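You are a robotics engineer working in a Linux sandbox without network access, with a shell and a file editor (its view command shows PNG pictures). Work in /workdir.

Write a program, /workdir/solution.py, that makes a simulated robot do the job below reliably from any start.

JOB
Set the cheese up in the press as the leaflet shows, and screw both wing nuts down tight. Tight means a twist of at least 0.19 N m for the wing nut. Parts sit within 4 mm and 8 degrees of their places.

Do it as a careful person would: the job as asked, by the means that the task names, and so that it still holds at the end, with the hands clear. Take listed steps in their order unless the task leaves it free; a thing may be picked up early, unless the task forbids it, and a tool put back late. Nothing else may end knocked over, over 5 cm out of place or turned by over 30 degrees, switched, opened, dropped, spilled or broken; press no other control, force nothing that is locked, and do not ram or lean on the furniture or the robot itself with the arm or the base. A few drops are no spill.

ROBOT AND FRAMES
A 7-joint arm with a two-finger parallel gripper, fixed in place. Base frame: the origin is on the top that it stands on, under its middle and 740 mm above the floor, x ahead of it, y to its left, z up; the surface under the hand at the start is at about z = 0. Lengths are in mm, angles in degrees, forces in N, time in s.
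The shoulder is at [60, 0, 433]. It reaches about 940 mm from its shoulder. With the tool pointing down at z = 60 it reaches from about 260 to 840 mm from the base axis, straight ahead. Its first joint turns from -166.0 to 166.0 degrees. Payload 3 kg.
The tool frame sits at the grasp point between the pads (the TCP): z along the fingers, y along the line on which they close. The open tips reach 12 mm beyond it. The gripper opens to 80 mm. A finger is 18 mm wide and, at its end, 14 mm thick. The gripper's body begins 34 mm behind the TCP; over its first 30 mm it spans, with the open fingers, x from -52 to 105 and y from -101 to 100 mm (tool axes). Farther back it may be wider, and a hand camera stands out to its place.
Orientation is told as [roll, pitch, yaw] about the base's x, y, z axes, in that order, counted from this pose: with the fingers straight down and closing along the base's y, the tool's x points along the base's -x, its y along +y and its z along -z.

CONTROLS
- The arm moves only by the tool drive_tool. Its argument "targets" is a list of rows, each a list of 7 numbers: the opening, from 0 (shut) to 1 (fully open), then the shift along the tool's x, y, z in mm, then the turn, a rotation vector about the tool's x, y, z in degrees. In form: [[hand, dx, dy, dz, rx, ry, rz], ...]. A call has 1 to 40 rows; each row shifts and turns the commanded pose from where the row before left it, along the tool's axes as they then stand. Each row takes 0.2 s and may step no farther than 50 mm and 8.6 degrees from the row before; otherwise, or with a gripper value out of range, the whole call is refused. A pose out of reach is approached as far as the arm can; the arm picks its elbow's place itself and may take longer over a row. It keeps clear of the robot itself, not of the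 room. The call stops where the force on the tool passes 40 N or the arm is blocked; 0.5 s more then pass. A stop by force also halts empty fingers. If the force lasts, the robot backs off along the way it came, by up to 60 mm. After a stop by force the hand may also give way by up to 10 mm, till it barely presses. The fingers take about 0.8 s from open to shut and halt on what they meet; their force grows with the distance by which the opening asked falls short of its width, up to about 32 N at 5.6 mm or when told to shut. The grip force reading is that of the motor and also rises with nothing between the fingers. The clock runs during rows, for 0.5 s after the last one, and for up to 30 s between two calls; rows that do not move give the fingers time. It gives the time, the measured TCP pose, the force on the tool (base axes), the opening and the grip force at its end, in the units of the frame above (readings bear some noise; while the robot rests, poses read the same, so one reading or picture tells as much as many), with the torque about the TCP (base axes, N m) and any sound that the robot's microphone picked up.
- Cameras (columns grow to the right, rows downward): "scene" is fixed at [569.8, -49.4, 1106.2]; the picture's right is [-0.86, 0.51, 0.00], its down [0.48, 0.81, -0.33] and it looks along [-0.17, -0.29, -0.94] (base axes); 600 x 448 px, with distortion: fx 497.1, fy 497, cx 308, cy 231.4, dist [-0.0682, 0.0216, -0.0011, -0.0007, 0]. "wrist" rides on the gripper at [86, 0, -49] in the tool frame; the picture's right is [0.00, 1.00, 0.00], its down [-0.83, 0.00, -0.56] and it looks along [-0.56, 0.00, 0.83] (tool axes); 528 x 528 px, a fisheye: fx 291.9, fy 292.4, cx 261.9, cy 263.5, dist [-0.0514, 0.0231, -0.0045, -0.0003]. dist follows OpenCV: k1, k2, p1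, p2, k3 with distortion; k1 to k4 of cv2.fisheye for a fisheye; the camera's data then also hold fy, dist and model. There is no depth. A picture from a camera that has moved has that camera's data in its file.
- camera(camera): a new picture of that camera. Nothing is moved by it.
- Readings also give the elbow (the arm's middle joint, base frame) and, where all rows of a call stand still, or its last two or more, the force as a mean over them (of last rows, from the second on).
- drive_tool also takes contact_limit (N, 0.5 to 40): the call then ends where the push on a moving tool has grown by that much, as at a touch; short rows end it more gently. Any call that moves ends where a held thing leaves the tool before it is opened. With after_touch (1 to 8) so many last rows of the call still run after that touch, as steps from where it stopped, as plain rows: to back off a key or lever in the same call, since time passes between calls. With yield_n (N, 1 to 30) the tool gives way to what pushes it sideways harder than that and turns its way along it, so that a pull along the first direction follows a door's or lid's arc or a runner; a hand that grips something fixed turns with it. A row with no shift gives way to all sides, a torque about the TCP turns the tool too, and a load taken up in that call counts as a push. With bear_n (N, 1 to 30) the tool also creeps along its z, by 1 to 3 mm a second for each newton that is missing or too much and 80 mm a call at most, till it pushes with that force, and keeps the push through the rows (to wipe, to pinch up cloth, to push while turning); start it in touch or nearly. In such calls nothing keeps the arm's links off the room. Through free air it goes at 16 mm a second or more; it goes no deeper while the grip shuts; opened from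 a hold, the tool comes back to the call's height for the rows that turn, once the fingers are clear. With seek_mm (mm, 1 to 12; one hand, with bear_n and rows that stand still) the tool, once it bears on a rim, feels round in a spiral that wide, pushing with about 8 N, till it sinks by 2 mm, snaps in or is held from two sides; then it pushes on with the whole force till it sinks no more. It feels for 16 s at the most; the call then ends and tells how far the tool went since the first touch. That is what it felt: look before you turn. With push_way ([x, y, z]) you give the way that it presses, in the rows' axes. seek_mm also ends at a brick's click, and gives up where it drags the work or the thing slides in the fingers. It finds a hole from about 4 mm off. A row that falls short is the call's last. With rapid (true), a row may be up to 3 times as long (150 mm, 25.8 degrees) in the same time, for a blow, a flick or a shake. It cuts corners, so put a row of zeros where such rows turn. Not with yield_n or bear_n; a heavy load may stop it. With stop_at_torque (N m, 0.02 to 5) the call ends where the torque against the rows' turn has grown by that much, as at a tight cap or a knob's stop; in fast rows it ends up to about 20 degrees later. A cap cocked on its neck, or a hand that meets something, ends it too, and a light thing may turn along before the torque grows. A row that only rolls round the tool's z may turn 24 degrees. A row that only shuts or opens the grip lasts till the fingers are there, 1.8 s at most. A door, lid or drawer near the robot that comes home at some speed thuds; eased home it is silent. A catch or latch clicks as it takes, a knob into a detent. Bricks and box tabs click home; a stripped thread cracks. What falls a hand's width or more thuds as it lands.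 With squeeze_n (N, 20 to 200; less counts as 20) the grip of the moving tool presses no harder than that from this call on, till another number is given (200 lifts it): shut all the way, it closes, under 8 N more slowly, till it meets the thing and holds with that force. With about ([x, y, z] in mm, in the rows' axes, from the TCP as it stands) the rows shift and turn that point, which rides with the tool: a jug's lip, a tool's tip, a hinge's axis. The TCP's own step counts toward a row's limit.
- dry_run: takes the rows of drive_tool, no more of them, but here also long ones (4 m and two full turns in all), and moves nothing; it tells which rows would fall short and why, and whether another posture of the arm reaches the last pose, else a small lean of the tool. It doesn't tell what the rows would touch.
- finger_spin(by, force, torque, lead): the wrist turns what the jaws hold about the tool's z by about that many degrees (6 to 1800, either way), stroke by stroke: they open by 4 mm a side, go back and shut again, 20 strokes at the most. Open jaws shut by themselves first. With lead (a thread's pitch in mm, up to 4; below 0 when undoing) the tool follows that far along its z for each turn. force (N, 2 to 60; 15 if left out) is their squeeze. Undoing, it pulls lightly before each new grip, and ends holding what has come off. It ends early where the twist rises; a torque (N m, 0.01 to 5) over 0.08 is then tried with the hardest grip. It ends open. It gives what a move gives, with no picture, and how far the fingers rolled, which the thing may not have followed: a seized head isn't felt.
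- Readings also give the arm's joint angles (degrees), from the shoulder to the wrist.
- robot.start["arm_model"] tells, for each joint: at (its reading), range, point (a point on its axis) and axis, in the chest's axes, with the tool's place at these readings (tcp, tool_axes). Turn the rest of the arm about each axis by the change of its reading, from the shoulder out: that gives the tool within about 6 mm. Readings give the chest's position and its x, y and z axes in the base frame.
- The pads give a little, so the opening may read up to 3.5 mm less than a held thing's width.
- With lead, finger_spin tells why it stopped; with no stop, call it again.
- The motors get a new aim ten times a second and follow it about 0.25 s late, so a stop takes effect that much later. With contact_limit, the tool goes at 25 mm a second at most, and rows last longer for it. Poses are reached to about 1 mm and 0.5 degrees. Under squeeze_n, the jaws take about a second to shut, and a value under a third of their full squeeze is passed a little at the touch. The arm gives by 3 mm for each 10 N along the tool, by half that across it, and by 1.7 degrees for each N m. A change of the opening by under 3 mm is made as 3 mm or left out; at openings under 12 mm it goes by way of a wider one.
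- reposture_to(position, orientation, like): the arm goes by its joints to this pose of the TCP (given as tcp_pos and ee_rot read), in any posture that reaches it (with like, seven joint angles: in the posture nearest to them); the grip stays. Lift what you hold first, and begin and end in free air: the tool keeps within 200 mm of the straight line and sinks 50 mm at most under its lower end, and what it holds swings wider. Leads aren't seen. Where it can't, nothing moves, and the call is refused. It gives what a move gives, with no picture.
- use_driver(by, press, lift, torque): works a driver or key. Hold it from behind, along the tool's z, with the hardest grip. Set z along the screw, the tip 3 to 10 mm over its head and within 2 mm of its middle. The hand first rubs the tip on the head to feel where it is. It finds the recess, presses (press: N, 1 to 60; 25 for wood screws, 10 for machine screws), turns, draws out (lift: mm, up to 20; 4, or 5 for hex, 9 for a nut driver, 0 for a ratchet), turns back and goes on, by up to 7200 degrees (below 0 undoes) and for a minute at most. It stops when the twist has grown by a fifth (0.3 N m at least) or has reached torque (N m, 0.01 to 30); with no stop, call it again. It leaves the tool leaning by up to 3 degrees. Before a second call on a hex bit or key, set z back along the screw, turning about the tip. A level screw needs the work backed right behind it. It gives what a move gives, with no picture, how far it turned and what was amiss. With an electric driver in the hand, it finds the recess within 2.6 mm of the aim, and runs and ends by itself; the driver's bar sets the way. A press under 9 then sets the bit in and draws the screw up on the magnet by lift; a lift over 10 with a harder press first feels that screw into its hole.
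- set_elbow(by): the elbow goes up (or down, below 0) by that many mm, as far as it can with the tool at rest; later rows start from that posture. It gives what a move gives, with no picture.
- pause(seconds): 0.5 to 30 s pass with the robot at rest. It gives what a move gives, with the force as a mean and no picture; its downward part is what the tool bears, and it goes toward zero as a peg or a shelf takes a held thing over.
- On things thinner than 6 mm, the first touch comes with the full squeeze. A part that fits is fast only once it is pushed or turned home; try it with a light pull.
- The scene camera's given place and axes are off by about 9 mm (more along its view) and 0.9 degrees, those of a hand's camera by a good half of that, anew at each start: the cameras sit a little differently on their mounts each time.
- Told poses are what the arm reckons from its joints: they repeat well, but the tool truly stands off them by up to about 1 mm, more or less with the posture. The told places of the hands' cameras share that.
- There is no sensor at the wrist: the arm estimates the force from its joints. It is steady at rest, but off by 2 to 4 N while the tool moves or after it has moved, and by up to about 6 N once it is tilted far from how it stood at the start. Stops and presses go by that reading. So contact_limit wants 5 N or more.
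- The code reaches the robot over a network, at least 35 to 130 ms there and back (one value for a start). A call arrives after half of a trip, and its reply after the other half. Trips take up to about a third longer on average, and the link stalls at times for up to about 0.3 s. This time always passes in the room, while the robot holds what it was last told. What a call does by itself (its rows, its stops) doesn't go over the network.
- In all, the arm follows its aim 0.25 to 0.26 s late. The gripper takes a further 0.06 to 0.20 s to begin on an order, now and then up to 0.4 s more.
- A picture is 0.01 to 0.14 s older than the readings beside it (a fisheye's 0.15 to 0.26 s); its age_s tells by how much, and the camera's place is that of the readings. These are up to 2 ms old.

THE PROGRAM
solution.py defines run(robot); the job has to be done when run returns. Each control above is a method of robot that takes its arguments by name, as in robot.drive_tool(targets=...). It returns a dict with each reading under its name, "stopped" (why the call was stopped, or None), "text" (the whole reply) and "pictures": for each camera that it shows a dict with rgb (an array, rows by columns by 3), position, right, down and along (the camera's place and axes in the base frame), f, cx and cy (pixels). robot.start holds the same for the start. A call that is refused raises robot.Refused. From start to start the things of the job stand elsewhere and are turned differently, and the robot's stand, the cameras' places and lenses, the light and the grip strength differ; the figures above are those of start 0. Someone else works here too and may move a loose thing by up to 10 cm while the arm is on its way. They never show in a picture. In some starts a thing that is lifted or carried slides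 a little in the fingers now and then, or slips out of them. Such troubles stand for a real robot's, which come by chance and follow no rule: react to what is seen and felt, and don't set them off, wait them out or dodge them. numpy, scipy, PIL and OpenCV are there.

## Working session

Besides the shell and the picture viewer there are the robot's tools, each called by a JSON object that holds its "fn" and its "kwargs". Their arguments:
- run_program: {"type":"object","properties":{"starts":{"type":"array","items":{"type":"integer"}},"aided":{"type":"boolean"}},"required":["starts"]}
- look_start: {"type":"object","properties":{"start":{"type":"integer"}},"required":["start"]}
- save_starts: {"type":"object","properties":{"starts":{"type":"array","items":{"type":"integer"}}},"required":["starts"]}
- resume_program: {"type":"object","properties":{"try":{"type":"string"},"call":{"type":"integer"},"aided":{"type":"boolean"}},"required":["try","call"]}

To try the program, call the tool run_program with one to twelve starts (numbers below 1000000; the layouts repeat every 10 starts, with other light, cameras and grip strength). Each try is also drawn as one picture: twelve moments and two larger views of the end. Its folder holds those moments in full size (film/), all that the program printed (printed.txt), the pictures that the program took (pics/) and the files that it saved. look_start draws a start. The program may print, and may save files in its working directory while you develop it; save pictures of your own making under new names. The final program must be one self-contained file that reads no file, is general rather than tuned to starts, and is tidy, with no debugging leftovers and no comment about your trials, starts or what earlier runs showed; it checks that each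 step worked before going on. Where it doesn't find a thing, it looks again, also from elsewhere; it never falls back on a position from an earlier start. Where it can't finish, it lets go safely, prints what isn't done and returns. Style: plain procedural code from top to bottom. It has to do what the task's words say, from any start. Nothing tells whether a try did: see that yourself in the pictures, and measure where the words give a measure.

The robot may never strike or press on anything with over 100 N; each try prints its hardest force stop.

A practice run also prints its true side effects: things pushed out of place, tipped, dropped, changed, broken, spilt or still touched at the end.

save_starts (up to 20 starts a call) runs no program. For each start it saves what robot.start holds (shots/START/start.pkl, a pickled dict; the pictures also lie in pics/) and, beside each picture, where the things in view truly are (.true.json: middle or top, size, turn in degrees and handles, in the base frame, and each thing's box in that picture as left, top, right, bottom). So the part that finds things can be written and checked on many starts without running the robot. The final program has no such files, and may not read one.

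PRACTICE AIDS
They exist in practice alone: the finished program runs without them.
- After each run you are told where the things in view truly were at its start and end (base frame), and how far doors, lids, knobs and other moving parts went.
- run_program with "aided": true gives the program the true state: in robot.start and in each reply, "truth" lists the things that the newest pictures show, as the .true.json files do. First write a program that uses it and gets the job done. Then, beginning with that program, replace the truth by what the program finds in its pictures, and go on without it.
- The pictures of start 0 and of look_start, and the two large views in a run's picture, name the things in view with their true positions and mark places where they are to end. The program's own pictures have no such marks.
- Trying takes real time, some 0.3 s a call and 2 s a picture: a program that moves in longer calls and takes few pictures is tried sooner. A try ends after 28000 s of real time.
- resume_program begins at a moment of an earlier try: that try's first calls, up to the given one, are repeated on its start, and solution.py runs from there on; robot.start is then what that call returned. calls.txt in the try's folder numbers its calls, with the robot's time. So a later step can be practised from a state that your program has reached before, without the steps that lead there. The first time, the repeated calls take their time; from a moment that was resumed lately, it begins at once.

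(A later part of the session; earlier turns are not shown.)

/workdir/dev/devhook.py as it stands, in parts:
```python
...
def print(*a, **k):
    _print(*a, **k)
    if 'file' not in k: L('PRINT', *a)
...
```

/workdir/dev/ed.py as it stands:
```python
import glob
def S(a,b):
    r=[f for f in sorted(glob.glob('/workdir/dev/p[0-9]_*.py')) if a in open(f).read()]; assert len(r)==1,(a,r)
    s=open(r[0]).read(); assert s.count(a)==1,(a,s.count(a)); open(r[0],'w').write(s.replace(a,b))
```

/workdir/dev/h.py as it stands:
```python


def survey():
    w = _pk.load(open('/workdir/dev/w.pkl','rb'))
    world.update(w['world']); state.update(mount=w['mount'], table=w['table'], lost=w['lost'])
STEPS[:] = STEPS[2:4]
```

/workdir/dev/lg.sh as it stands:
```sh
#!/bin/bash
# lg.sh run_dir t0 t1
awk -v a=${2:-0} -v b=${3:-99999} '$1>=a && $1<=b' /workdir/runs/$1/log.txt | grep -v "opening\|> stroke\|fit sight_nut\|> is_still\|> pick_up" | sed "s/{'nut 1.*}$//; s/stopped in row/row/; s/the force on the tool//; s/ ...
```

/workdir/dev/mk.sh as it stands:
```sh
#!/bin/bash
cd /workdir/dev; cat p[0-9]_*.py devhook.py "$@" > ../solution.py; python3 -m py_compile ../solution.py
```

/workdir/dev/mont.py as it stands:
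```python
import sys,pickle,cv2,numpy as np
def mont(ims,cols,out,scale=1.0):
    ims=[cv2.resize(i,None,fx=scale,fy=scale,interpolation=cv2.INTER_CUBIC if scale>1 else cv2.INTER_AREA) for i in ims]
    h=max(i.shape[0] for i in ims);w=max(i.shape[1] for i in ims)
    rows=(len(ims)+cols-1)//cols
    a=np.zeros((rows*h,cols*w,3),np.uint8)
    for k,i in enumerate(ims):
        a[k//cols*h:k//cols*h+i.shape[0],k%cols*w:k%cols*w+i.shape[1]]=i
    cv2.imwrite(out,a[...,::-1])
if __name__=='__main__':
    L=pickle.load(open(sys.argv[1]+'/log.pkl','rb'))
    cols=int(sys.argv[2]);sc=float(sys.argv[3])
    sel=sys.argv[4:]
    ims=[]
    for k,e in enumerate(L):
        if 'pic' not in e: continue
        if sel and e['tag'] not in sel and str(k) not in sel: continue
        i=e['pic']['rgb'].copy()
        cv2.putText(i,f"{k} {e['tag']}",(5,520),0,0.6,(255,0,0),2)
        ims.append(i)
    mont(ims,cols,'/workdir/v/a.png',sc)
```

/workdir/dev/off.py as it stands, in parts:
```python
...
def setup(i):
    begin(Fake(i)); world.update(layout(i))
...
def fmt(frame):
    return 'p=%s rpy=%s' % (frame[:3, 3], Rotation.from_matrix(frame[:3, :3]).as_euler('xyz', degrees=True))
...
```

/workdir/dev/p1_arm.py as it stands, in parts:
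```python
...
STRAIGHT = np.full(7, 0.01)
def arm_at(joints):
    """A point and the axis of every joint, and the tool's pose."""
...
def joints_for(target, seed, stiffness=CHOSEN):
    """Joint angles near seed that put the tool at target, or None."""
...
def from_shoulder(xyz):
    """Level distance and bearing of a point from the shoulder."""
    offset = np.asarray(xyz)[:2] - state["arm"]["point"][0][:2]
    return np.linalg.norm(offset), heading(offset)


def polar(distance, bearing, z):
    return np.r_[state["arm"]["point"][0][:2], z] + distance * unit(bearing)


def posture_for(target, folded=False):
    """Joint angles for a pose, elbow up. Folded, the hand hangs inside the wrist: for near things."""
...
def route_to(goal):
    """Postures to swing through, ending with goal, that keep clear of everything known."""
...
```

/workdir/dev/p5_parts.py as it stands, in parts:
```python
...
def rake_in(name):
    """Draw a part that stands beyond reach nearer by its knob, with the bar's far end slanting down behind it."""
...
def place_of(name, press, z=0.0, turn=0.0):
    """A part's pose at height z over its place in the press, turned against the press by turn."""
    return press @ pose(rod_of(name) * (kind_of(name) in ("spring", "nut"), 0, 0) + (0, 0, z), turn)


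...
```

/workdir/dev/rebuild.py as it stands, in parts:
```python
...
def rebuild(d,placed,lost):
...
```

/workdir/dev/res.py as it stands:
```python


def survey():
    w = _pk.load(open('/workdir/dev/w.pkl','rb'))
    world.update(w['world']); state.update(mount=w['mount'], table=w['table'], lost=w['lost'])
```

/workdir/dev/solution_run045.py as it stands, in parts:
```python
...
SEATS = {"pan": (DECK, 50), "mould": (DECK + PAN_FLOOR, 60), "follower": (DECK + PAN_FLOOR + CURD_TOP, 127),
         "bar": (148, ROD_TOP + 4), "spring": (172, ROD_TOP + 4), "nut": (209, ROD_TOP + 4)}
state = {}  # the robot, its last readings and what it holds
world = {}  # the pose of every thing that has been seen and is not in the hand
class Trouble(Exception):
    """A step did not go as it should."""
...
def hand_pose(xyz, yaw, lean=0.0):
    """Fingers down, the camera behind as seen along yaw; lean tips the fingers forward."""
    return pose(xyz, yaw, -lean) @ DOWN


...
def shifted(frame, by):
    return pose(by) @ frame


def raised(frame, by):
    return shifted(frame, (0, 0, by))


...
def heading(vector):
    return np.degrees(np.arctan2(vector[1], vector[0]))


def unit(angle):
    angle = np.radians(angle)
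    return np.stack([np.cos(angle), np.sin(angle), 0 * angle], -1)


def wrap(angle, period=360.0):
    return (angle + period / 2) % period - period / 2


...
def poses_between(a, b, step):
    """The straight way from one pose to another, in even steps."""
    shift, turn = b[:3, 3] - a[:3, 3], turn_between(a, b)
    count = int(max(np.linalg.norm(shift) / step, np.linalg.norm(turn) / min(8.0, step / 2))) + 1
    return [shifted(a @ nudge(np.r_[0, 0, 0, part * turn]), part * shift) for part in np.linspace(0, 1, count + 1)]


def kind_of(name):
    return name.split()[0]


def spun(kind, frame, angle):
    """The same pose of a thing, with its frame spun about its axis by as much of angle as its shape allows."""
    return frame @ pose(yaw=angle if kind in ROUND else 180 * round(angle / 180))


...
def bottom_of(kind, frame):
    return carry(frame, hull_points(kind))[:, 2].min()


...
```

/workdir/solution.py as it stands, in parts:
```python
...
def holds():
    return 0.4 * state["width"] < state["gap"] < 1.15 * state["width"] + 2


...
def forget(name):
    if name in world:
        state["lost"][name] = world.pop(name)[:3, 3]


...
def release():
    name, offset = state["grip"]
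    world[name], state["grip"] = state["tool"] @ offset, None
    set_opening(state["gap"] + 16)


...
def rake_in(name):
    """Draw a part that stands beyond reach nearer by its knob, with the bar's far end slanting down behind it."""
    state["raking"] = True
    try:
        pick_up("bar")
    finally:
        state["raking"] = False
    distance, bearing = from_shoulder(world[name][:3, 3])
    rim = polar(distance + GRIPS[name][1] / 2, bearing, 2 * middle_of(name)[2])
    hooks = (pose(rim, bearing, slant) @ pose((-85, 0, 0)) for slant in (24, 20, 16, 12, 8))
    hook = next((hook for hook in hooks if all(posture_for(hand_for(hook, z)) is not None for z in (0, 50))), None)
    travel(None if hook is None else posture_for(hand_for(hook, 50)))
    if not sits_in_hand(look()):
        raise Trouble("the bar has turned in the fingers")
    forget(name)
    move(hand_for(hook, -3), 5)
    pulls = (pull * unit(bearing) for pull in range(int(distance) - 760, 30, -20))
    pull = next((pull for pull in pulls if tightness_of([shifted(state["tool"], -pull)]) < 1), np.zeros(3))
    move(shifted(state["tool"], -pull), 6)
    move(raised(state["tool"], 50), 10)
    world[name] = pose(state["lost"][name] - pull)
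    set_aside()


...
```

```bash
cd /workdir/dev; ./lg.sh 052_start131 170 380 230 | grep -v "look \|travelled" | head -90
```

```text
 174.9 find_fallen follower 180 p=[ 786.1 -554.1 0.5] rpy=[0. 0. 0.] 0.88 0.88 0.88 0.88 0.88 0.88 0.38 0.31 0.38 0.42 0.35 0.36 0.88 0.88 0.88 0.4 0.45 0.38 0.23 0.22 0.22 TRUE [786.0, -554.0, 30.0] foot 0.0 yaw 153.0 tilt 0
 174.9 PRINT Mishap: the follower cannot be reached.
 174.9 > back_off 
 184.7 drive back_off 7 {'contact_limit': 20}: p=[577.9, -440.4, 270.4] rot=[0.1, 0.0, 129.6] F=[-0.9, 1.4, 0.0] gap=80.0 q=[-41, 33, 1, 96, -1, 51, -170] 
 184.7 > locate_press 
 190.5 swing off [-50.5 5.3 -0. 129.6 -0. 45. 4.3] [-44. 5.2 -6.6 129.9 0.9 44.7 3.6]
 206.6 find press 160 p=[ 352.7 -415. 0. ] rpy=[ 0. 0. 137.] 0.88 0.34 TRUE [353.0, -415.0, 110.0] foot 0.0 yaw 137.0 tilt 0
 206.6 > search_for follower 
 223.3 find_fallen follower 180 p=[ 785.6 -554. 1.1] rpy=[-0.1 0.1 -0. ] 0.89 0.89 0.89 0.89 0.89 0.89 0.91 0.29 0.9 0.3 0.35 0.27 0.31 0.32 0.29 0.2 0.18 0.19 0.16 0.16 0.14 TRUE [786.0, -554.0, 30.0] foot 0.0 yaw 153.0 tilt 0
 223.3 find mould 30 p=[ 351.8 -415.4 36. ] rpy=[0. 0. 0.] 0.91 0.24 0.26 TRUE [352.0, -415.0, 78.0] foot 36.0 yaw 141.0 tilt 0
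 223.3 > rake_in follower 
 223.3 > grip bar 
 245.1 find bar 140 p=[ 94.9 -241.3 0. ] rpy=[ 0. 0. 143.9] 0.91 0.56 0.54 0.52 0.51 TRUE [95.0, -241.0, 12.0] foot 0.0 yaw 144.0 tilt 0
 250.4 drive feel_to 11 : p=[125.2, -263.3, 19.0] rot=[0.5, -0.3, 143.9] F=[-1.7, -0.1, 1.2] gap=64.8 q=[-60, 42, -4, 141, 144, 4, 9] 
 252.2 > set_aside 
 252.2 way_aside tight 0.00 lift 18 to p=[ 107.3 -337.1 18.8] rpy=[ 0.5 -0.3 108.9] q [-81, 46, 5, 126, 151, -9, 22]
 257.9 > set_down 27.999999999999996 
 260.2 drive feel_to 10 : p=[107.2, -337.5, 18.6] rot=[0.4, -0.4, 109.3] F=[-0.2, -0.3, -1.4] gap=41.6 q=[-81, 46, 6, 127, 147, -9, 27] row 9: touch
 261.3 drive feel_to 4 : p=[107.1, -337.3, 18.7] rot=[0.4, -0.4, 109.3] F=[-0.7, -0.2, -0.7] gap=42.0 q=[-81, 46, 6, 127, 147, -9, 27] row 2: touch
 266.8 > grip bar 
 280.8 find bar 140 p=[ 94.7 -301.9 0. ] rpy=[ 0. 0. 109.1] 0.89 0.5 0.58 0.41 0.41 TRUE [95.0, -302.0, 12.0] foot 0.0 yaw 109.0 tilt 0
 286.2 drive feel_to 11 : p=[113.9, -356.9, 18.6] rot=[-0.3, -27.8, 109.3] F=[1.0, -1.6, 0.2] gap=64.8 q=[-76, 41, -3, 135, -3, 32, -185] 
 289.1 fit_near sits_in_hand bar p=[ 94.7 -303.1 0.9] rpy=[ 0. 0. 109.1] 0.89 change p=[-1.2 0.4 0.9] rpy=[ 0. 0. -0.] TRUE [95.0, -302.0, 12.0] foot 0.0 yaw 109.0 tilt 0
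 304.6 fit_near sits_in_hand bar p=[ 738.3 -518.9 144.4] rpy=[ 0. 24.1 -37.5] 0.84 change p=[ 0.7 -0.7 0.4] rpy=[-0. 0. 0.1] TRUE [742.0, -522.0, 154.0] foot 92.0 yaw -37.0 tilt 24
 316.1 > set_aside 
 316.1 way_aside tight 0.10 lift 18 to p=[ 511.6 -312.1 16.6] rpy=[ -0.3 -27.8 -71.9] q [-1, 59, -24, 125, 12, -16, 48]
 324.3 > set_down 122.03210779958667 
 332.9 drive feel_to 41 : p=[511.2, -311.5, 17.4] rot=[-0.1, -28.1, -72.0] F=[-2.9, -1.0, 4.3] gap=42.0 q=[0, 59, -26, 126, 9, -16, 52] row 40: touch
 334.0 drive feel_to 4 : p=[511.2, -311.5, 17.3] rot=[-0.1, -28.1, -72.0] F=[-1.3, -1.7, 0.7] gap=42.0 q=[0, 59, -26, 126, 9, -16, 52] row 2: touch
 339.5 > grip follower 
 345.3 find follower 140 p=[ 668.9 -465.6 0. ] rpy=[0. 0. 0.] 0.86 0.1 0.09 0.07 TRUE [669.0, -465.0, 30.0] foot 0.0 yaw 153.0 tilt 0
 350.9 drive feel_to 11 : p=[669.5, -466.4, 47.5] rot=[0.0, 0.2, -15.0] F=[-2.1, -0.2, 1.2] gap=60.8 q=[-37, 77, -1, 51, 1, 52, -23] 
 353.7 fit_near sits_in_hand follower p=[ 668.9 -466.5 0.4] rpy=[ 0. -0.8 -15.1] 0.87 change p=[ 0.2 -0.9 0.4] rpy=[ 0. -0.8 -0. ] TRUE [669.0, -466.0, 30.0] foot 0.0 yaw 153.0 tilt 0
 357.5 > aim follower 
 365.6 fit_near sits_in_hand follower p=[ 353.3 -415.1 138.9] rpy=[ -0.1 -0. -88.2] 0.88 change p=[0.1 0.1 0.2] rpy=[ 0. 0. -0.] TRUE [353.0, -415.0, 168.0] foot 138.0 yaw 80.0 tilt 1
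 365.6 fit check_press press p=[ 353. -414.8 0. ] rpy=[ 0. 0. -43.] 0.97 change p=[-0. 0.4 0. ] rpy=[ 0. 0. -0.] TRUE [353.0, -415.0, 110.0] foot 0.0 yaw 137.0 tilt 0
 371.2 > lead_in follower 
 374.8 drive feel_to 15 : p=[352.9, -416.9, 135.9] rot=[-0.1, 1.0, -87.7] F=[0.2, -1.1, 0.9] gap=37.2 q=[-54, 27, -1, 133, 3, 21, 30] row 15: touch
 377.6 > check_seat follower 
 378.8 fit check_press press p=[ 352.9 -415. 0. ] rpy=[ 0. 0. -43.] 0.92 change p=[0.1 0.1 0. ] rpy=[ 0. 0. -0.1] TRUE [353.0, -415.0, 110.0] foot 0.0 yaw 137.0 tilt 0
 378.8 fit_near check_seat follower p=[ 352.7 -415.4 88.6] rpy=[ 0. 0. -87.7] 0.83 change p=[ 0.4 -0.2 0.6] rpy=[ 0. 0. -0.] TRUE [353.0, -416.0, 118.0] foot 88.0 yaw 80.0 tilt 0
 378.8 > grip bar 
```

View /workdir/runs/052_start131/film.png

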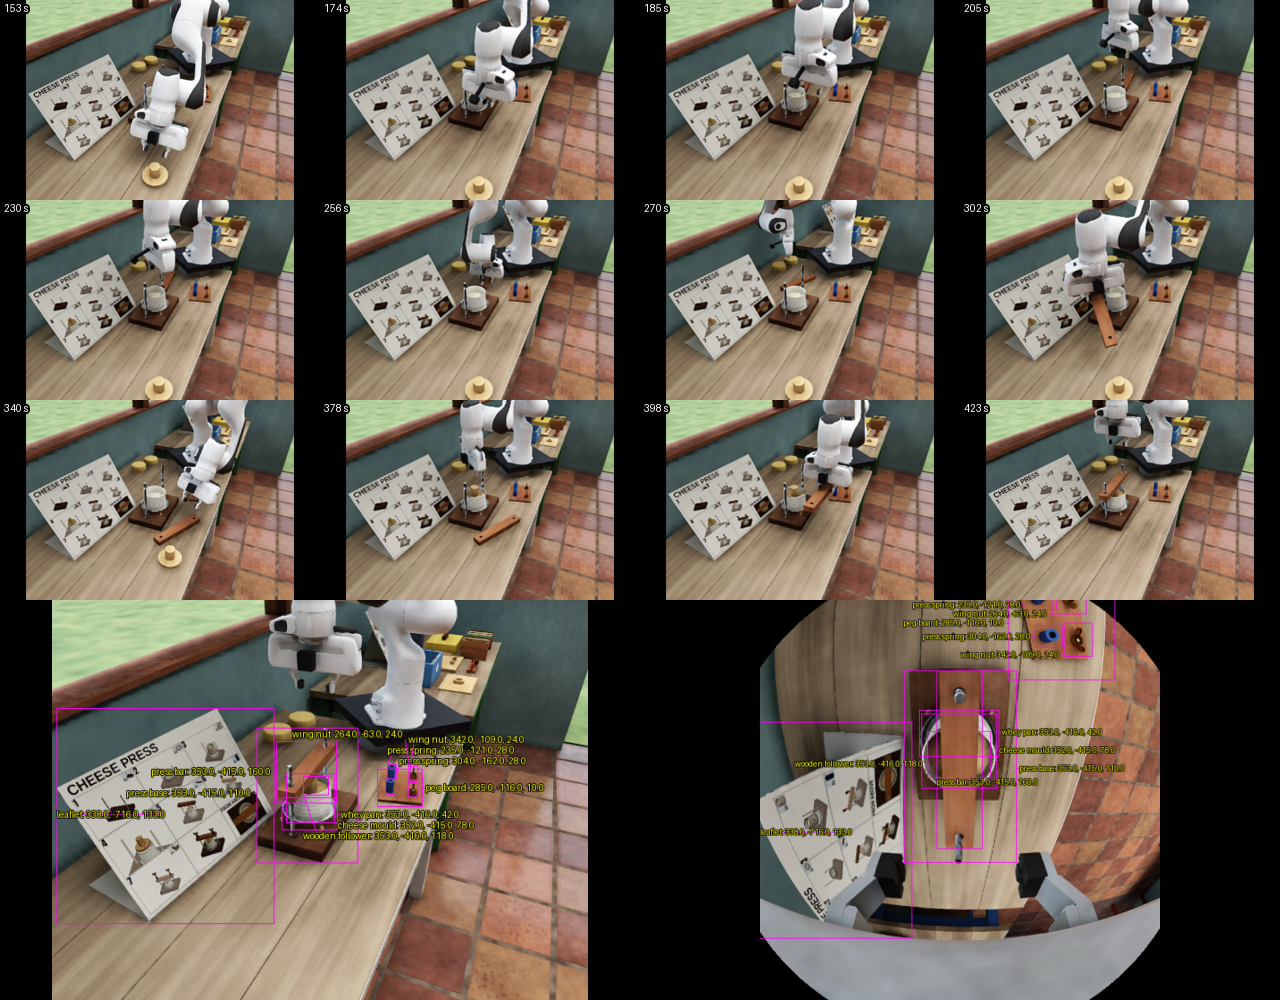

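```bash
cd /workdir/dev; cat > rake_off.py <<'EOF'
from off import *
import sys
def go(q): state.update(joints=q, tool=arm_at(q)[2])
def travel(goal):
    if goal is None: raise Trouble('out of reach')
    route_to(goal); go(goal)
def move(t, step=25):
    q=state['joints']
    for h in poses_between(state['tool'],t,20)[1:]:
        q=joints_for(h,q,STRAIGHT)
        if q is None: raise Trouble('move unreachable')
    go(q)
def feel_to(t,step=2):
    if state['grip']:
        t=raised(t,max(0,-bottom_of(kind_of(state['grip'][0]),t@state['grip'][1])))
    move(t); return False
def set_opening(w):
    state['opening']=w; state['gap']=w if w else 41.8
def look(*a): return None
def sits_in_hand(v): return True
def is_still_there(n): return True
_wa=way_aside
def way_aside():
    w=_wa(); LOG.append('aside'); return w
import types
g=globals()
i=int(sys.argv[1])
setup(i); W0=dict(world)
print(i,'follower',from_shoulder(world['follower'][:3,3]),'bar',from_shoulder(world['bar'][:3,3]), list(world))
for ang,d in ((0,100),(50,100),(-50,100),(0,35)):
    setup(i); LOG=[]
    state['table']=cv2.convexHull(np.float32([f[:2,3] for f in world.values()]))
    world['press']=spun('press',world['press'],wrap(from_shoulder(world['press'][:3,3])[1]-heading(world['press'][:3,0])))
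    for n in ('pan','mould'): world[n]=place_of(n,world['press'],SEATS[n][0])
    b=from_shoulder(world['follower'][:3,3])[1]
    world['follower']=shifted(world['follower'],d*unit(b+ang))
    r=from_shoulder(world['follower'][:3,3])[0]
    go(posture_for(hand_pose(polar(680,b,250),b+170)))
    t=time.time()
    try:
        rake_in('follower'); res='ok'
    except Trouble as e: res=str(e)
    print('  ',i,ang,d,'r=%.0f'%r,res,LOG,'-> %.0f'%from_shoulder(world['follower'][:3,3])[0] if 'follower' in world else None,'%.0fs'%(time.time()-t), 'bar',fmt(world['bar']) if 'bar' in world else None)
EOF
nproc; for i in 0 1 2 3 4 5 6 7 8 9; do (OMP_NUM_THREADS=1 python3 rake_off.py $i > /tmp/rk$i.txt 2>&1 &) ; done; sleep 100; cat /tmp/rk?.txt; sed -n 228,234p ../runs/045_start134/calls.txt
```

```text
2
0 follower (np.float64(834.4105704028443), np.float64(-37.15829678489694)) bar (np.float64(272.06616842231597), np.float64(-91.26367255165826)) ['stand', 'press', 'pan', 'mould', 'follower', 'bar', 'board', 'leaflet', 'spring 1', 'spring 2', 'nut 1', 'nut 2']
Traceback (most recent call last):
  File "/workdir/dev/rake_off.py", line 41, in <module>
    rake_in('follower'); res='ok'
    ~~~~~~~^^^^^^^^^^^^
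  File "/workdir/dev/p5_parts.py", line 257, in rake_in
    pick_up("bar")
    ~~~~~~~^^^^^^^
  File "/workdir/dev/p5_parts.py", line 244, in pick_up
    if grip(name):
       ~~~~^^^^^^
  File "/workdir/dev/p5_parts.py", line 134, in grip
    travel(joints)
    ~~~~~~^^^^^^^^
  File "/workdir/dev/p1_arm.py", line 278, in travel
    with contextlib.suppress(state["robot"].Refused):
                             ^^^^^^^^^^^^^^^^^^^^^^
AttributeError: 'Fake' object has no attribute 'Refused'
1 follower (np.float64(839.961903898028), np.float64(-40.36453657309736)) bar (np.float64(243.52823244954578), np.float64(-81.73680664361002)) ['stand', 'press', 'pan', 'mould', 'follower', 'bar', 'board', 'spring 1', 'spring 2', 'nut 1', 'nut 2']
Traceback (most recent call last):
  File "/workdir/dev/rake_off.py", line 41, in <module>
    rake_in('follower'); res='ok'
    ~~~~~~~^^^^^^^^^^^^
  File "/workdir/dev/p5_parts.py", line 257, in rake_in
    pick_up("bar")
    ~~~~~~~^^^^^^^
  File "/workdir/dev/p5_parts.py", line 244, in pick_up
    if grip(name):
       ~~~~^^^^^^
  File "/workdir/dev/p5_parts.py", line 134, in grip
    travel(joints)
    ~~~~~~^^^^^^^^
  File "/workdir/dev/p1_arm.py", line 278, in travel
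    with contextlib.suppress(state["robot"].Refused):
                             ^^^^^^^^^^^^^^^^^^^^^^
AttributeError: 'Fake' object has no attribute 'Refused'
2 follower (np.float64(855.4028290811294), np.float64(8.94476918205415)) bar (np.float64(230.52114870440846), np.float64(-44.648496560126645)) ['stand', 'press', 'pan', 'mould', 'follower', 'bar', 'spring 1', 'spring 2', 'nut 1', 'nut 2', 'board']
Traceback (most recent call last):
  File "/workdir/dev/rake_off.py", line 41, in <module>
    rake_in('follower'); res='ok'
    ~~~~~~~^^^^^^^^^^^^
  File "/workdir/dev/p5_parts.py", line 257, in rake_in
    pick_up("bar")
    ~~~~~~~^^^^^^^
  File "/workdir/dev/p5_parts.py", line 244, in pick_up
    if grip(name):
       ~~~~^^^^^^
  File "/workdir/dev/p5_parts.py", line 134, in grip
    travel(joints)
    ~~~~~~^^^^^^^^
  File "/workdir/dev/p1_arm.py", line 278, in travel
    with contextlib.suppress(state["robot"].Refused):
                             ^^^^^^^^^^^^^^^^^^^^^^
AttributeError: 'Fake' object has no attribute 'Refused'
3 follower (np.float64(814.0282550378703), np.float64(-33.47533136798679)) bar (np.float64(217.1174797200815), np.float64(-58.94572888364722)) ['stand', 'press', 'pan', 'mould', 'follower', 'bar', 'board', 'spring 1', 'spring 2', 'nut 1', 'nut 2']
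Traceback (most recent call last):
  File "/workdir/dev/rake_off.py", line 41, in <module>
    rake_in('follower'); res='ok'
    ~~~~~~~^^^^^^^^^^^^
  File "/workdir/dev/p5_parts.py", line 257, in rake_in
    pick_up("bar")
    ~~~~~~~^^^^^^^
  File "/workdir/dev/p5_parts.py", line 244, in pick_up
    if grip(name):
       ~~~~^^^^^^
  File "/workdir/dev/p5_parts.py", line 134, in grip
    travel(joints)
    ~~~~~~^^^^^^^^
  File "/workdir/dev/p1_arm.py", line 278, in travel
    with contextlib.suppress(state["robot"].Refused):
                             ^^^^^^^^^^^^^^^^^^^^^^
AttributeError: 'Fake' object has no attribute 'Refused'
4 follower (np.float64(848.4391551549232), np.float64(-41.0334586547269)) bar (np.float64(275.6374430297887), np.float64(-83.75162833496178)) ['stand', 'press', 'pan', 'mould', 'follower', 'bar', 'board', 'spring 1', 'spring 2', 'nut 1', 'nut 2']
Traceback (most recent call last):
  File "/workdir/dev/rake_off.py", line 41, in <module>
    rake_in('follower'); res='ok'
    ~~~~~~~^^^^^^^^^^^^
  File "/workdir/dev/p5_parts.py", line 257, in rake_in
    pick_up("bar")
    ~~~~~~~^^^^^^^
  File "/workdir/dev/p5_parts.py", line 244, in pick_up
    if grip(name):
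       ~~~~^^^^^^
  File "/workdir/dev/p5_parts.py", line 134, in grip
    travel(joints)
    ~~~~~~^^^^^^^^
  File "/workdir/dev/p1_arm.py", line 278, in travel
    with contextlib.suppress(state["robot"].Refused):
                             ^^^^^^^^^^^^^^^^^^^^^^
AttributeError: 'Fake' object has no attribute 'Refused'
5 follower (np.float64(816.0882305241266), np.float64(0.8425242607404145)) bar (np.float64(243.1810025474852), np.float64(-49.168705691398145)) ['stand', 'press', 'pan', 'mould', 'follower', 'bar', 'spring 1', 'spring 2', 'nut 1', 'nut 2']
Traceback (most recent call last):
  File "/workdir/dev/rake_off.py", line 41, in <module>
    rake_in('follower'); res='ok'
    ~~~~~~~^^^^^^^^^^^^
  File "/workdir/dev/p5_parts.py", line 257, in rake_in
    pick_up("bar")
    ~~~~~~~^^^^^^^
  File "/workdir/dev/p5_parts.py", line 244, in pick_up
    if grip(name):
       ~~~~^^^^^^
  File "/workdir/dev/p5_parts.py", line 134, in grip
    travel(joints)
    ~~~~~~^^^^^^^^
  File "/workdir/dev/p1_arm.py", line 278, in travel
    with contextlib.suppress(state["robot"].Refused):
                             ^^^^^^^^^^^^^^^^^^^^^^
AttributeError: 'Fake' object has no attribute 'Refused'
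6 follower (np.float64(790.9133960175412), np.float64(2.7538769188965366)) bar (np.float64(234.43762496664223), np.float64(-48.28527647473843)) ['stand', 'press', 'pan', 'mould', 'follower', 'bar', 'board', 'spring 1', 'spring 2', 'nut 1', 'nut 2', 'leaflet']
Traceback (most recent call last):
  File "/workdir/dev/rake_off.py", line 41, in <module>
    rake_in('follower'); res='ok'
    ~~~~~~~^^^^^^^^^^^^
  File "/workdir/dev/p5_parts.py", line 257, in rake_in
    pick_up("bar")
    ~~~~~~~^^^^^^^
  File "/workdir/dev/p5_parts.py", line 244, in pick_up
    if grip(name):
       ~~~~^^^^^^
  File "/workdir/dev/p5_parts.py", line 134, in grip
    travel(joints)
    ~~~~~~^^^^^^^^
  File "/workdir/dev/p1_arm.py", line 278, in travel
    with contextlib.suppress(state["robot"].Refused):
                             ^^^^^^^^^^^^^^^^^^^^^^
AttributeError: 'Fake' object has no attribute 'Refused'
7 follower (np.float64(851.2678779326752), np.float64(9.73895089823954)) bar (np.float64(256.2225595063791), np.float64(-42.46923698236459)) ['stand', 'press', 'pan', 'mould', 'follower', 'bar', 'board', 'spring 1', 'spring 2', 'nut 1', 'nut 2']
Traceback (most recent call last):
  File "/workdir/dev/rake_off.py", line 41, in <module>
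    rake_in('follower'); res='ok'
    ~~~~~~~^^^^^^^^^^^^
  File "/workdir/dev/p5_parts.py", line 257, in rake_in
    pick_up("bar")
    ~~~~~~~^^^^^^^
  File "/workdir/dev/p5_parts.py", line 244, in pick_up
    if grip(name):
       ~~~~^^^^^^
  File "/workdir/dev/p5_parts.py", line 134, in grip
    travel(joints)
    ~~~~~~^^^^^^^^
  File "/workdir/dev/p1_arm.py", line 278, in travel
    with contextlib.suppress(state["robot"].Refused):
                             ^^^^^^^^^^^^^^^^^^^^^^
AttributeError: 'Fake' object has no attribute 'Refused'
8 follower (np.float64(859.3509178443926), np.float64(15.524110996754258)) bar (np.float64(209.77368757782756), np.float64(-27.54228313517642)) ['stand', 'press', 'pan', 'mould', 'follower', 'bar', 'board', 'spring 1', 'spring 2', 'nut 1', 'nut 2']
Traceback (most recent call last):
  File "/workdir/dev/rake_off.py", line 41, in <module>
    rake_in('follower'); res='ok'
    ~~~~~~~^^^^^^^^^^^^
  File "/workdir/dev/p5_parts.py", line 257, in rake_in
    pick_up("bar")
    ~~~~~~~^^^^^^^
  File "/workdir/dev/p5_parts.py", line 244, in pick_up
    if grip(name):
       ~~~~^^^^^^
  File "/workdir/dev/p5_parts.py", line 134, in grip
    travel(joints)
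    ~~~~~~^^^^^^^^
  File "/workdir/dev/p1_arm.py", line 278, in travel
    with contextlib.suppress(state["robot"].Refused):
                             ^^^^^^^^^^^^^^^^^^^^^^
AttributeError: 'Fake' object has no attribute 'Refused'
9 follower (np.float64(848.5304944431873), np.float64(-2.02612834171789)) bar (np.float64(236.1778990506944), np.float64(-44.656915600476474)) ['stand', 'press', 'pan', 'mould', 'follower', 'bar', 'leaflet', 'board', 'spring 1', 'spring 2', 'nut 1', 'nut 2']
Traceback (most recent call last):
  File "/workdir/dev/rake_off.py", line 41, in <module>
    rake_in('follower'); res='ok'
    ~~~~~~~^^^^^^^^^^^^
  File "/workdir/dev/p5_parts.py", line 257, in rake_in
    pick_up("bar")
    ~~~~~~~^^^^^^^
  File "/workdir/dev/p5_parts.py", line 244, in pick_up
    if grip(name):
       ~~~~^^^^^^
  File "/workdir/dev/p5_parts.py", line 134, in grip
    travel(joints)
    ~~~~~~^^^^^^^^
  File "/workdir/dev/p1_arm.py", line 278, in travel
    with contextlib.suppress(state["robot"].Refused):
                             ^^^^^^^^^^^^^^^^^^^^^^
AttributeError: 'Fake' object has no attribute 'Refused'
228 349.6 s drive_tool
229 350.6 s drive_tool
230 351.6 s pause
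231 354.6 s drive_tool
232 356.7 s reposture_to
233 358.8 s reposture_to
234 360.9 s reposture_to
```

```bash
cd /workdir/dev; sed -i "1s/.*/exec(open('off.py').read())/; s/^print(i,'follower'.*//" rake_off.py; seq 0 9 | OMP_NUM_THREADS=1 timeout 560 xargs -P2 -I{} sh -c 'python3 rake_off.py {} > /tmp/rk{}.txt 2>&1'; cat /tmp/rk?.txt | cut -c1-170 | tail -60
```

```text
   0 0 100 r=934 ok ['aside'] -> 760 18s bar p=[ 555.73 -421.18    0.  ] rpy=[  0.     0.   -72.16]
   0 50 100 r=902 ok ['aside'] -> 761 20s bar p=[ 593.38 -404.92    0.  ] rpy=[  0.     0.   -67.29]
   0 -50 100 r=902 ok ['aside'] -> 761 19s bar p=[ 551.36 -349.94    0.  ] rpy=[  0.     0.   -42.03]
   0 0 35 r=869 ok ['aside'] -> 760 22s bar p=[ 558.96 -423.63    0.  ] rpy=[  0.     0.   -72.16]
   1 0 100 r=940 ok ['aside', 'aside'] -> 761 2s bar p=[ 561.72 -331.96    0.  ] rpy=[  0.     0.   -40.36]
   1 50 100 r=907 ok ['aside', 'aside'] -> 760 3s bar p=[ 570.89 -407.54    0.  ] rpy=[  0.     0.   -70.52]
   1 -50 100 r=907 ok ['aside', 'aside'] -> 760 2s bar p=[ 644.19 -467.77    0.  ] rpy=[  0.     0.   -45.21]
   1 0 35 r=875 ok ['aside', 'aside'] -> 761 2s bar p=[ 564.81 -334.59    0.  ] rpy=[  0.     0.   -40.36]
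   2 0 100 r=955 ok ['aside', 'aside'] -> 760 3s bar p=[687.4   78.19   0.  ] rpy=[  0.     0.   -26.05]
   2 50 100 r=923 ok ['aside', 'aside'] -> 761 3s bar p=[739.67 105.76   0.  ] rpy=[  0.     0.   -21.29]
   2 -50 100 r=923 ok ['aside', 'aside'] -> 761 2s bar p=[757.73 141.03   0.  ] rpy=[0.   0.   4.18]
   2 0 35 r=890 ok ['aside', 'aside'] -> 760 3s bar p=[692.82  79.05   0.  ] rpy=[  0.     0.   -26.06]
   3 0 100 r=914 ok ['aside', 'aside'] -> 760 5s bar p=[ 584.7  -266.64    0.  ] rpy=[  0.     0.   -68.48]
   3 50 100 r=882 ok ['aside', 'aside'] -> 761 5s bar p=[ 586.62 -244.67    0.  ] rpy=[  0.     0.   -63.49]
   3 -50 100 r=882 ok ['aside', 'aside'] -> 761 5s bar p=[ 699.38 -376.37    0.  ] rpy=[  0.     0.   -38.46]
   3 0 35 r=849 ok ['aside', 'aside'] -> 760 5s bar p=[ 584.7  -266.64    0.  ] rpy=[  0.     0.   -68.48]
   4 0 100 r=948 move unreachable ['aside'] None 2s bar None
   4 50 100 r=916 ok ['aside', 'aside'] -> 761 4s bar p=[ 566.13 -444.89    0.  ] rpy=[  0.     0.   -71.24]
   4 -50 100 r=916 ok ['aside', 'aside'] -> 761 3s bar p=[ 639.05 -473.45    0.  ] rpy=[  0.     0.   -45.83]
   4 0 35 r=883 ok ['aside', 'aside'] -> 760 3s bar p=[ 559.08 -340.46    0.  ] rpy=[  0.     0.   -41.03]
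   5 0 100 r=916 ok ['aside'] -> 760 4s bar p=[670.96  10.31   0.  ] rpy=[  0.     0.   -34.16]
   5 50 100 r=884 ok ['aside'] -> 761 3s bar p=[758.03  11.1    0.  ] rpy=[  0.     0.   -29.18]
   5 -50 100 r=884 ok ['aside'] -> 761 2s bar p=[729.82  39.46   0.  ] rpy=[ 0.    0.   -4.13]
   5 0 35 r=851 ok ['aside'] -> 760 4s bar p=[670.96  10.31   0.  ] rpy=[  0.     0.   -34.16]
   6 0 100 r=891 ok ['aside', 'aside'] -> 761 7s bar p=[671.05  33.72   0.  ] rpy=[  0.     0.   -32.25]
   6 50 100 r=859 ok ['aside', 'aside'] -> 761 5s bar p=[724.95  36.09   0.  ] rpy=[  0.     0.   -27.13]
   6 -50 100 r=859 ok ['aside', 'aside'] -> 761 5s bar p=[790.97  61.05   0.  ] rpy=[ 0.    0.   -2.36]
   6 0 35 r=826 ok ['aside', 'aside'] -> 761 7s bar p=[671.05  33.72   0.  ] rpy=[  0.     0.   -32.25]
   7 0 100 r=951 ok ['aside', 'aside'] -> 760 5s bar p=[685.7   87.69   0.  ] rpy=[  0.     0.   -25.26]
   7 50 100 r=919 ok ['aside', 'aside'] -> 761 6s bar p=[737.13 115.39   0.  ] rpy=[  0.     0.   -20.48]
   7 -50 100 r=919 ok ['aside', 'aside'] -> 761 3s bar p=[756.86 150.43   0.  ] rpy=[0.   0.   4.96]
   7 0 35 r=886 ok ['aside', 'aside'] -> 760 5s bar p=[691.11  88.62   0.  ] rpy=[  0.     0.   -25.26]
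   8 0 100 r=959 ok ['aside', 'aside'] -> 760 3s bar p=[610.42 216.23   0.  ] rpy=[  0.     0.   -19.48]
   8 50 100 r=927 ok ['aside', 'aside'] -> 761 5s bar p=[626.23 212.29   0.  ] rpy=[  0.     0.   -14.73]
   8 -50 100 r=927 ok ['aside', 'aside'] -> 781 3s bar p=[796.82 224.62   0.  ] rpy=[ 0.    0.   10.78]
   8 0 35 r=894 ok ['aside', 'aside'] -> 760 3s bar p=[585.72 217.7    0.  ] rpy=[  0.     0.   -19.48]
   9 0 100 r=949 ok ['aside', 'aside'] -> 781 6s bar p=[805.54  64.69   0.  ] rpy=[ 0.    0.   -2.03]
   9 50 100 r=916 ok ['aside', 'aside'] -> 760 8s bar p=[640.15  93.89   0.  ] rpy=[  0.     0.   -32.23]
   9 -50 100 r=916 ok ['aside', 'aside'] -> 820 4s bar p=[815.58  59.59   0.  ] rpy=[ 0.    0.   -6.82]
   9 0 35 r=884 ok ['aside', 'aside'] -> 761 6s bar p=[791.04  65.2    0.  ] rpy=[ 0.    0.   -2.03]
```

```bash
cd /workdir/dev; python3 - <<'EOF'
from ed import S
S('''is not None for z in (0, 50))), None)''','''is not None for z in (-10, 50))), None)''')
S('''def release():
    name, offset = state["grip"]
    world[name], state["grip"] = state["tool"] @ offset, None
    set_opening(state["gap"] + 16)
''','''def release():
    """Let the held part go, and return its name."""
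    name, offset = state["grip"]
    world[name], state["grip"] = state["tool"] @ offset, None
    set_opening(state["gap"] + 16)
    return name
''')
S('''    if state["grip"] and not holds():
        release()
    rise''','''    if state["grip"] and not holds():
        forget(release())
    rise''')
S('''    name = state["grip"][0]
    feel_to(raised(state["tool"], -depth), 3)
    release()
''','''    feel_to(raised(state["tool"], -depth), 3)
    name = release()
''')
EOF
python3 -c "
from rebuild import *
rebuild('/workdir/runs/045_start134',['pan','mould'],['follower'])" | head -3; (cat res.py; echo "STEPS[:] = STEPS[2:3]") > h.py; ./mk.sh h.py; cp w.pkl w134.pkl; sed -i 's/for slant in (24, 20, 16, 12, 8))/for slant in (8,))/' ../solution.py
```

```text
True p=[ 347.36 -440.5     0.  ] rpy=[  0.     0.   -53.94] p=[0.67 0.36 7.16] rpy=[0.28 0.47 0.  ]
stand p=[0. 0. 0.] rpy=[0. 0. 0.]
press p=[ 347.36 -440.5     0.  ] rpy=[  0.     0.   -53.94]
```

{"fn": "resume_program", "kwargs": {"try": "045_start134", "call": 231, "aided": true}}

```text
start 134: the program ran to its end; ended at 1230 s after 558 calls; force stops 0; side effects: none; picture: runs/053_start134/film.png
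truly, at the start (base frame, mm): press base middle [347.0, -440.0, 110.0], turned 126.0 degrees; whey pan middle [524.0, -646.0, 10.0], turned 122.0 degrees; cheese mould middle [594.0, -377.0, 43.0], turned 127.0 degrees; wooden follower middle [700.0, -557.0, 30.0], turned 119.0 degrees; press bar middle [90.0, -274.0, 12.0], turned 145.0 degrees; press spring middle [285.0, -176.0, 28.0], turned 153.0 degrees; press spring middle [214.0, -139.0, 28.0], turned 153.0 degrees; wing nut middle [319.0, -120.0, 24.0], turned 153.0 degrees; wing nut middle [239.0, -79.0, 24.0], turned 153.0 degrees; peg board middle [263.0, -131.0, 10.0], turned 153.0 degrees
truly, at the end (base frame, mm): press base middle [347.0, -440.0, 110.0], turned 126.0 degrees; whey pan middle [349.0, -441.0, 42.0], turned 98.0 degrees; cheese mould middle [347.0, -441.0, 78.0], turned 120.0 degrees; wooden follower middle [733.0, -597.0, 30.0], turned 132.0 degrees; press bar middle [88.0, -368.0, 12.0], turned 144.0 degrees; press spring middle [285.0, -176.0, 28.0], turned 153.0 degrees; press spring middle [214.0, -139.0, 28.0], turned 153.0 degrees; wing nut middle [319.0, -120.0, 24.0], turned 153.0 degrees; wing nut middle [239.0, -79.0, 24.0], turned 153.0 degrees; small farm cheese middle [-148.0, -361.0, 22.0], turned 135.0 degrees; small farm cheese middle [-219.0, -248.0, 22.0], turned 135.0 degrees; peg board middle [263.0, -131.0, 10.0], turned 153.0 degrees
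Mishap: the follower cannot be reached.
Mishap: the fingers did not close well on the bar.
Mishap: the fingers did not close well on the bar.
Mishap: the fingers did not close well on the bar.
Mishap: the fingers did not close well on the bar.
Mishap: the fingers did not close well on the bar.
Mishap: the fingers did not close well on the bar.
Mishap: the fingers did not close well on the bar.
Mishap: the fingers did not close well on the bar.
Mishap: the fingers did not close well on the bar.
Mishap: the fingers did not close well on the bar.
Mishap: the fingers did not close well on the bar.
Stopped: the follower could not be put in its place. Not done: the follower on the curd.
```

```bash
cd /workdir/dev; ./lg.sh 053_start134 415 580 230 | grep -v "travelled\|find_fallen\|look_round\|circle" | head -60
```

```text
 415.1 find mould 30 p=[ 347.5 -441.2 36. ] rpy=[0. 0. 0.] 0.9 0.2 0.22 0.21 0.22 TRUE [347.0, -441.0, 78.0] foot 36.0 yaw 120.0 tilt 0
 415.1 > rake_in follower 
 415.1 > grip bar 
 432.8 swing off [-114.3 28.3 13.2 140.7 151.7 -13.2 -9.9] [-116.3 28.3 16.6 141.7 145. -13.5 -1.9]
 435.9 swing off [-84.3 28.3 13.2 140.7 151.7 -13.2 -9.9] [-86.7 28. 18. 142.8 140. -13.1 3.8]
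 436.9 look 10 is_still_there p=[ 122.4 -294.9 108.6] rpy=[ 0.1 0.2 144.7] gap 80.0
 436.9 find bar 140 p=[ 90.3 -274.1 0. ] rpy=[ 0. 0. 144.9] 0.83 0.51 0.55 0.43 TRUE [90.0, -274.0, 12.0] foot 0.0 yaw 145.0 tilt 0
 441.8 drive feel_to 10 : p=[121.0, -296.0, 19.2] rot=[0.0, -0.2, 144.7] F=[0.8, -1.3, -0.5] gap=64.7 q=[-69, 43, 1, 136, 139, -2, 8] 
 443.5 > set_aside 
 443.5 way_aside tight 0.00 lift 48 to p=[ 121. -386. 19.3] rpy=[ 0. -0.2 144.7] q [-89, 50, 16, 119, 133, -18, 2]
 450.1 > set_down 58.0 
 454.5 drive feel_to 20 : p=[120.9, -386.3, 19.5] rot=[0.0, -0.2, 144.8] F=[0.0, -0.5, -1.0] gap=41.7 q=[-90, 50, 18, 120, 129, -18, 7] row 19: touch
 455.6 drive feel_to 4 : p=[120.8, -386.5, 19.5] rot=[0.0, -0.2, 144.7] F=[0.4, -1.3, -2.6] gap=41.7 q=[-90, 50, 18, 120, 128, -18, 7] row 3: touch
 460.9 > grip bar 
 472.4 look 11 is_still_there p=[ 7.9 -307.3 98.5] rpy=[ 0.3 -27.9 -35.4] gap 57.7
 472.4 find bar 140 p=[ 91. -365.9 0. ] rpy=[ 0. 0. 144.8] 0.55 0.42 0.37 0.44 0.35 TRUE [90.0, -365.0, 12.0] foot 0.0 yaw 145.0 tilt 0
 477.6 drive feel_to 11 : p=[43.9, -331.8, 18.6] rot=[-0.3, -28.0, -35.1] F=[0.3, -1.8, 1.6] gap=64.7 q=[-136, 54, 15, 154, -33, -31, -63] 
 480.4 look 12 grip p=[ 43.8 -331.8 18.6] rpy=[ -0.2 -27.9 -34.6] gap 41.7
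 480.4 fit_near sits_in_hand bar p=[ 93.5 -368.1 1.5] rpy=[ 0.1 0.4 -35.4] 0.26 change p=[ 3.1 -0.6 1.4] rpy=[ 0.1 0.5 -0.3] TRUE [90.0, -364.0, 12.0] foot 0.0 yaw 145.0 tilt 0
 480.4 fit_near sits_in_hand bar p=[ 95. -369.6 2.1] rpy=[ 0.3 0.4 -35.7] 0.28 change p=[ 2.1 -0.3 0.6] rpy=[ 0.2 -0. -0.3] TRUE [90.0, -364.0, 12.0] foot 0.0 yaw 145.0 tilt 0
 482.5 PRINT Mishap: the fingers did not close well on the bar.
 482.5 > back_off 
 486.5 drive back_off 7 {'contact_limit': 20}: p=[43.4, -331.7, 78.6] rot=[-0.2, -27.8, -35.2] F=[0.4, -2.0, 0.9] gap=57.7 q=[-144, 42, 22, 162, -33, -24, -61] 
 486.5 > locate_press 
 510.2 find press 160 p=[ 347.7 -440.5 0. ] rpy=[ 0. 0. 126.1] 0.8 TRUE [347.0, -440.0, 110.0] foot 0.0 yaw 126.0 tilt 0
 510.2 > search_for follower 
 525.4 find mould 30 p=[ 347.7 -441.1 36. ] rpy=[0. 0. 0.] 0.87 0.26 0.22 0.15 TRUE [347.0, -441.0, 78.0] foot 36.0 yaw 120.0 tilt 0
 525.4 > rake_in follower 
 525.4 > grip bar 
 545.9 look 20 is_still_there p=[ 8.8 -308. 98.2] rpy=[ -0.2 -28.1 -35.1] gap 57.7
 545.9 find bar 140 p=[ 90.7 -366.2 0.1] rpy=[ 0. 0. 144.7] 0.58 0.5 0.41 0.51 0.41 TRUE [90.0, -365.0, 12.0] foot 0.0 yaw 145.0 tilt 0
 551.2 drive feel_to 10 : p=[43.9, -332.5, 19.5] rot=[0.4, -28.1, -35.4] F=[2.0, -2.2, 0.9] gap=64.7 q=[-138, 54, 16, 154, -32, -29, -64] 
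 554.4 look 21 grip p=[ 44. -332.4 19.6] rpy=[ 0.3 -28. -35.3] gap 41.7
 554.4 fit_near sits_in_hand bar p=[ 95.1 -369.4 1.7] rpy=[ 0.1 0.6 -35.4] 0.26 change p=[ 5.5 -0.3 1.5] rpy=[ 0.1 0.6 -0.2] TRUE [90.0, -365.0, 12.0] foot 0.0 yaw 145.0 tilt 0
 554.4 fit_near sits_in_hand bar p=[ 95.3 -369.6 1.6] rpy=[ 0.1 0.7 -35.4] 0.24 change p=[ 0.3 -0. -0.1] rpy=[ 0. 0.1 -0. ] TRUE [90.0, -365.0, 12.0] foot 0.0 yaw 145.0 tilt 0
 556.3 PRINT Mishap: the fingers did not close well on the bar.
 556.3 > back_off 
 560.3 drive back_off 6 {'contact_limit': 20}: p=[43.6, -333.0, 79.4] rot=[0.3, -28.0, -35.3] F=[0.7, -0.9, 1.4] gap=57.7 q=[-144, 42, 22, 161, -36, -24, -59] 
 560.3 > locate_press 
```

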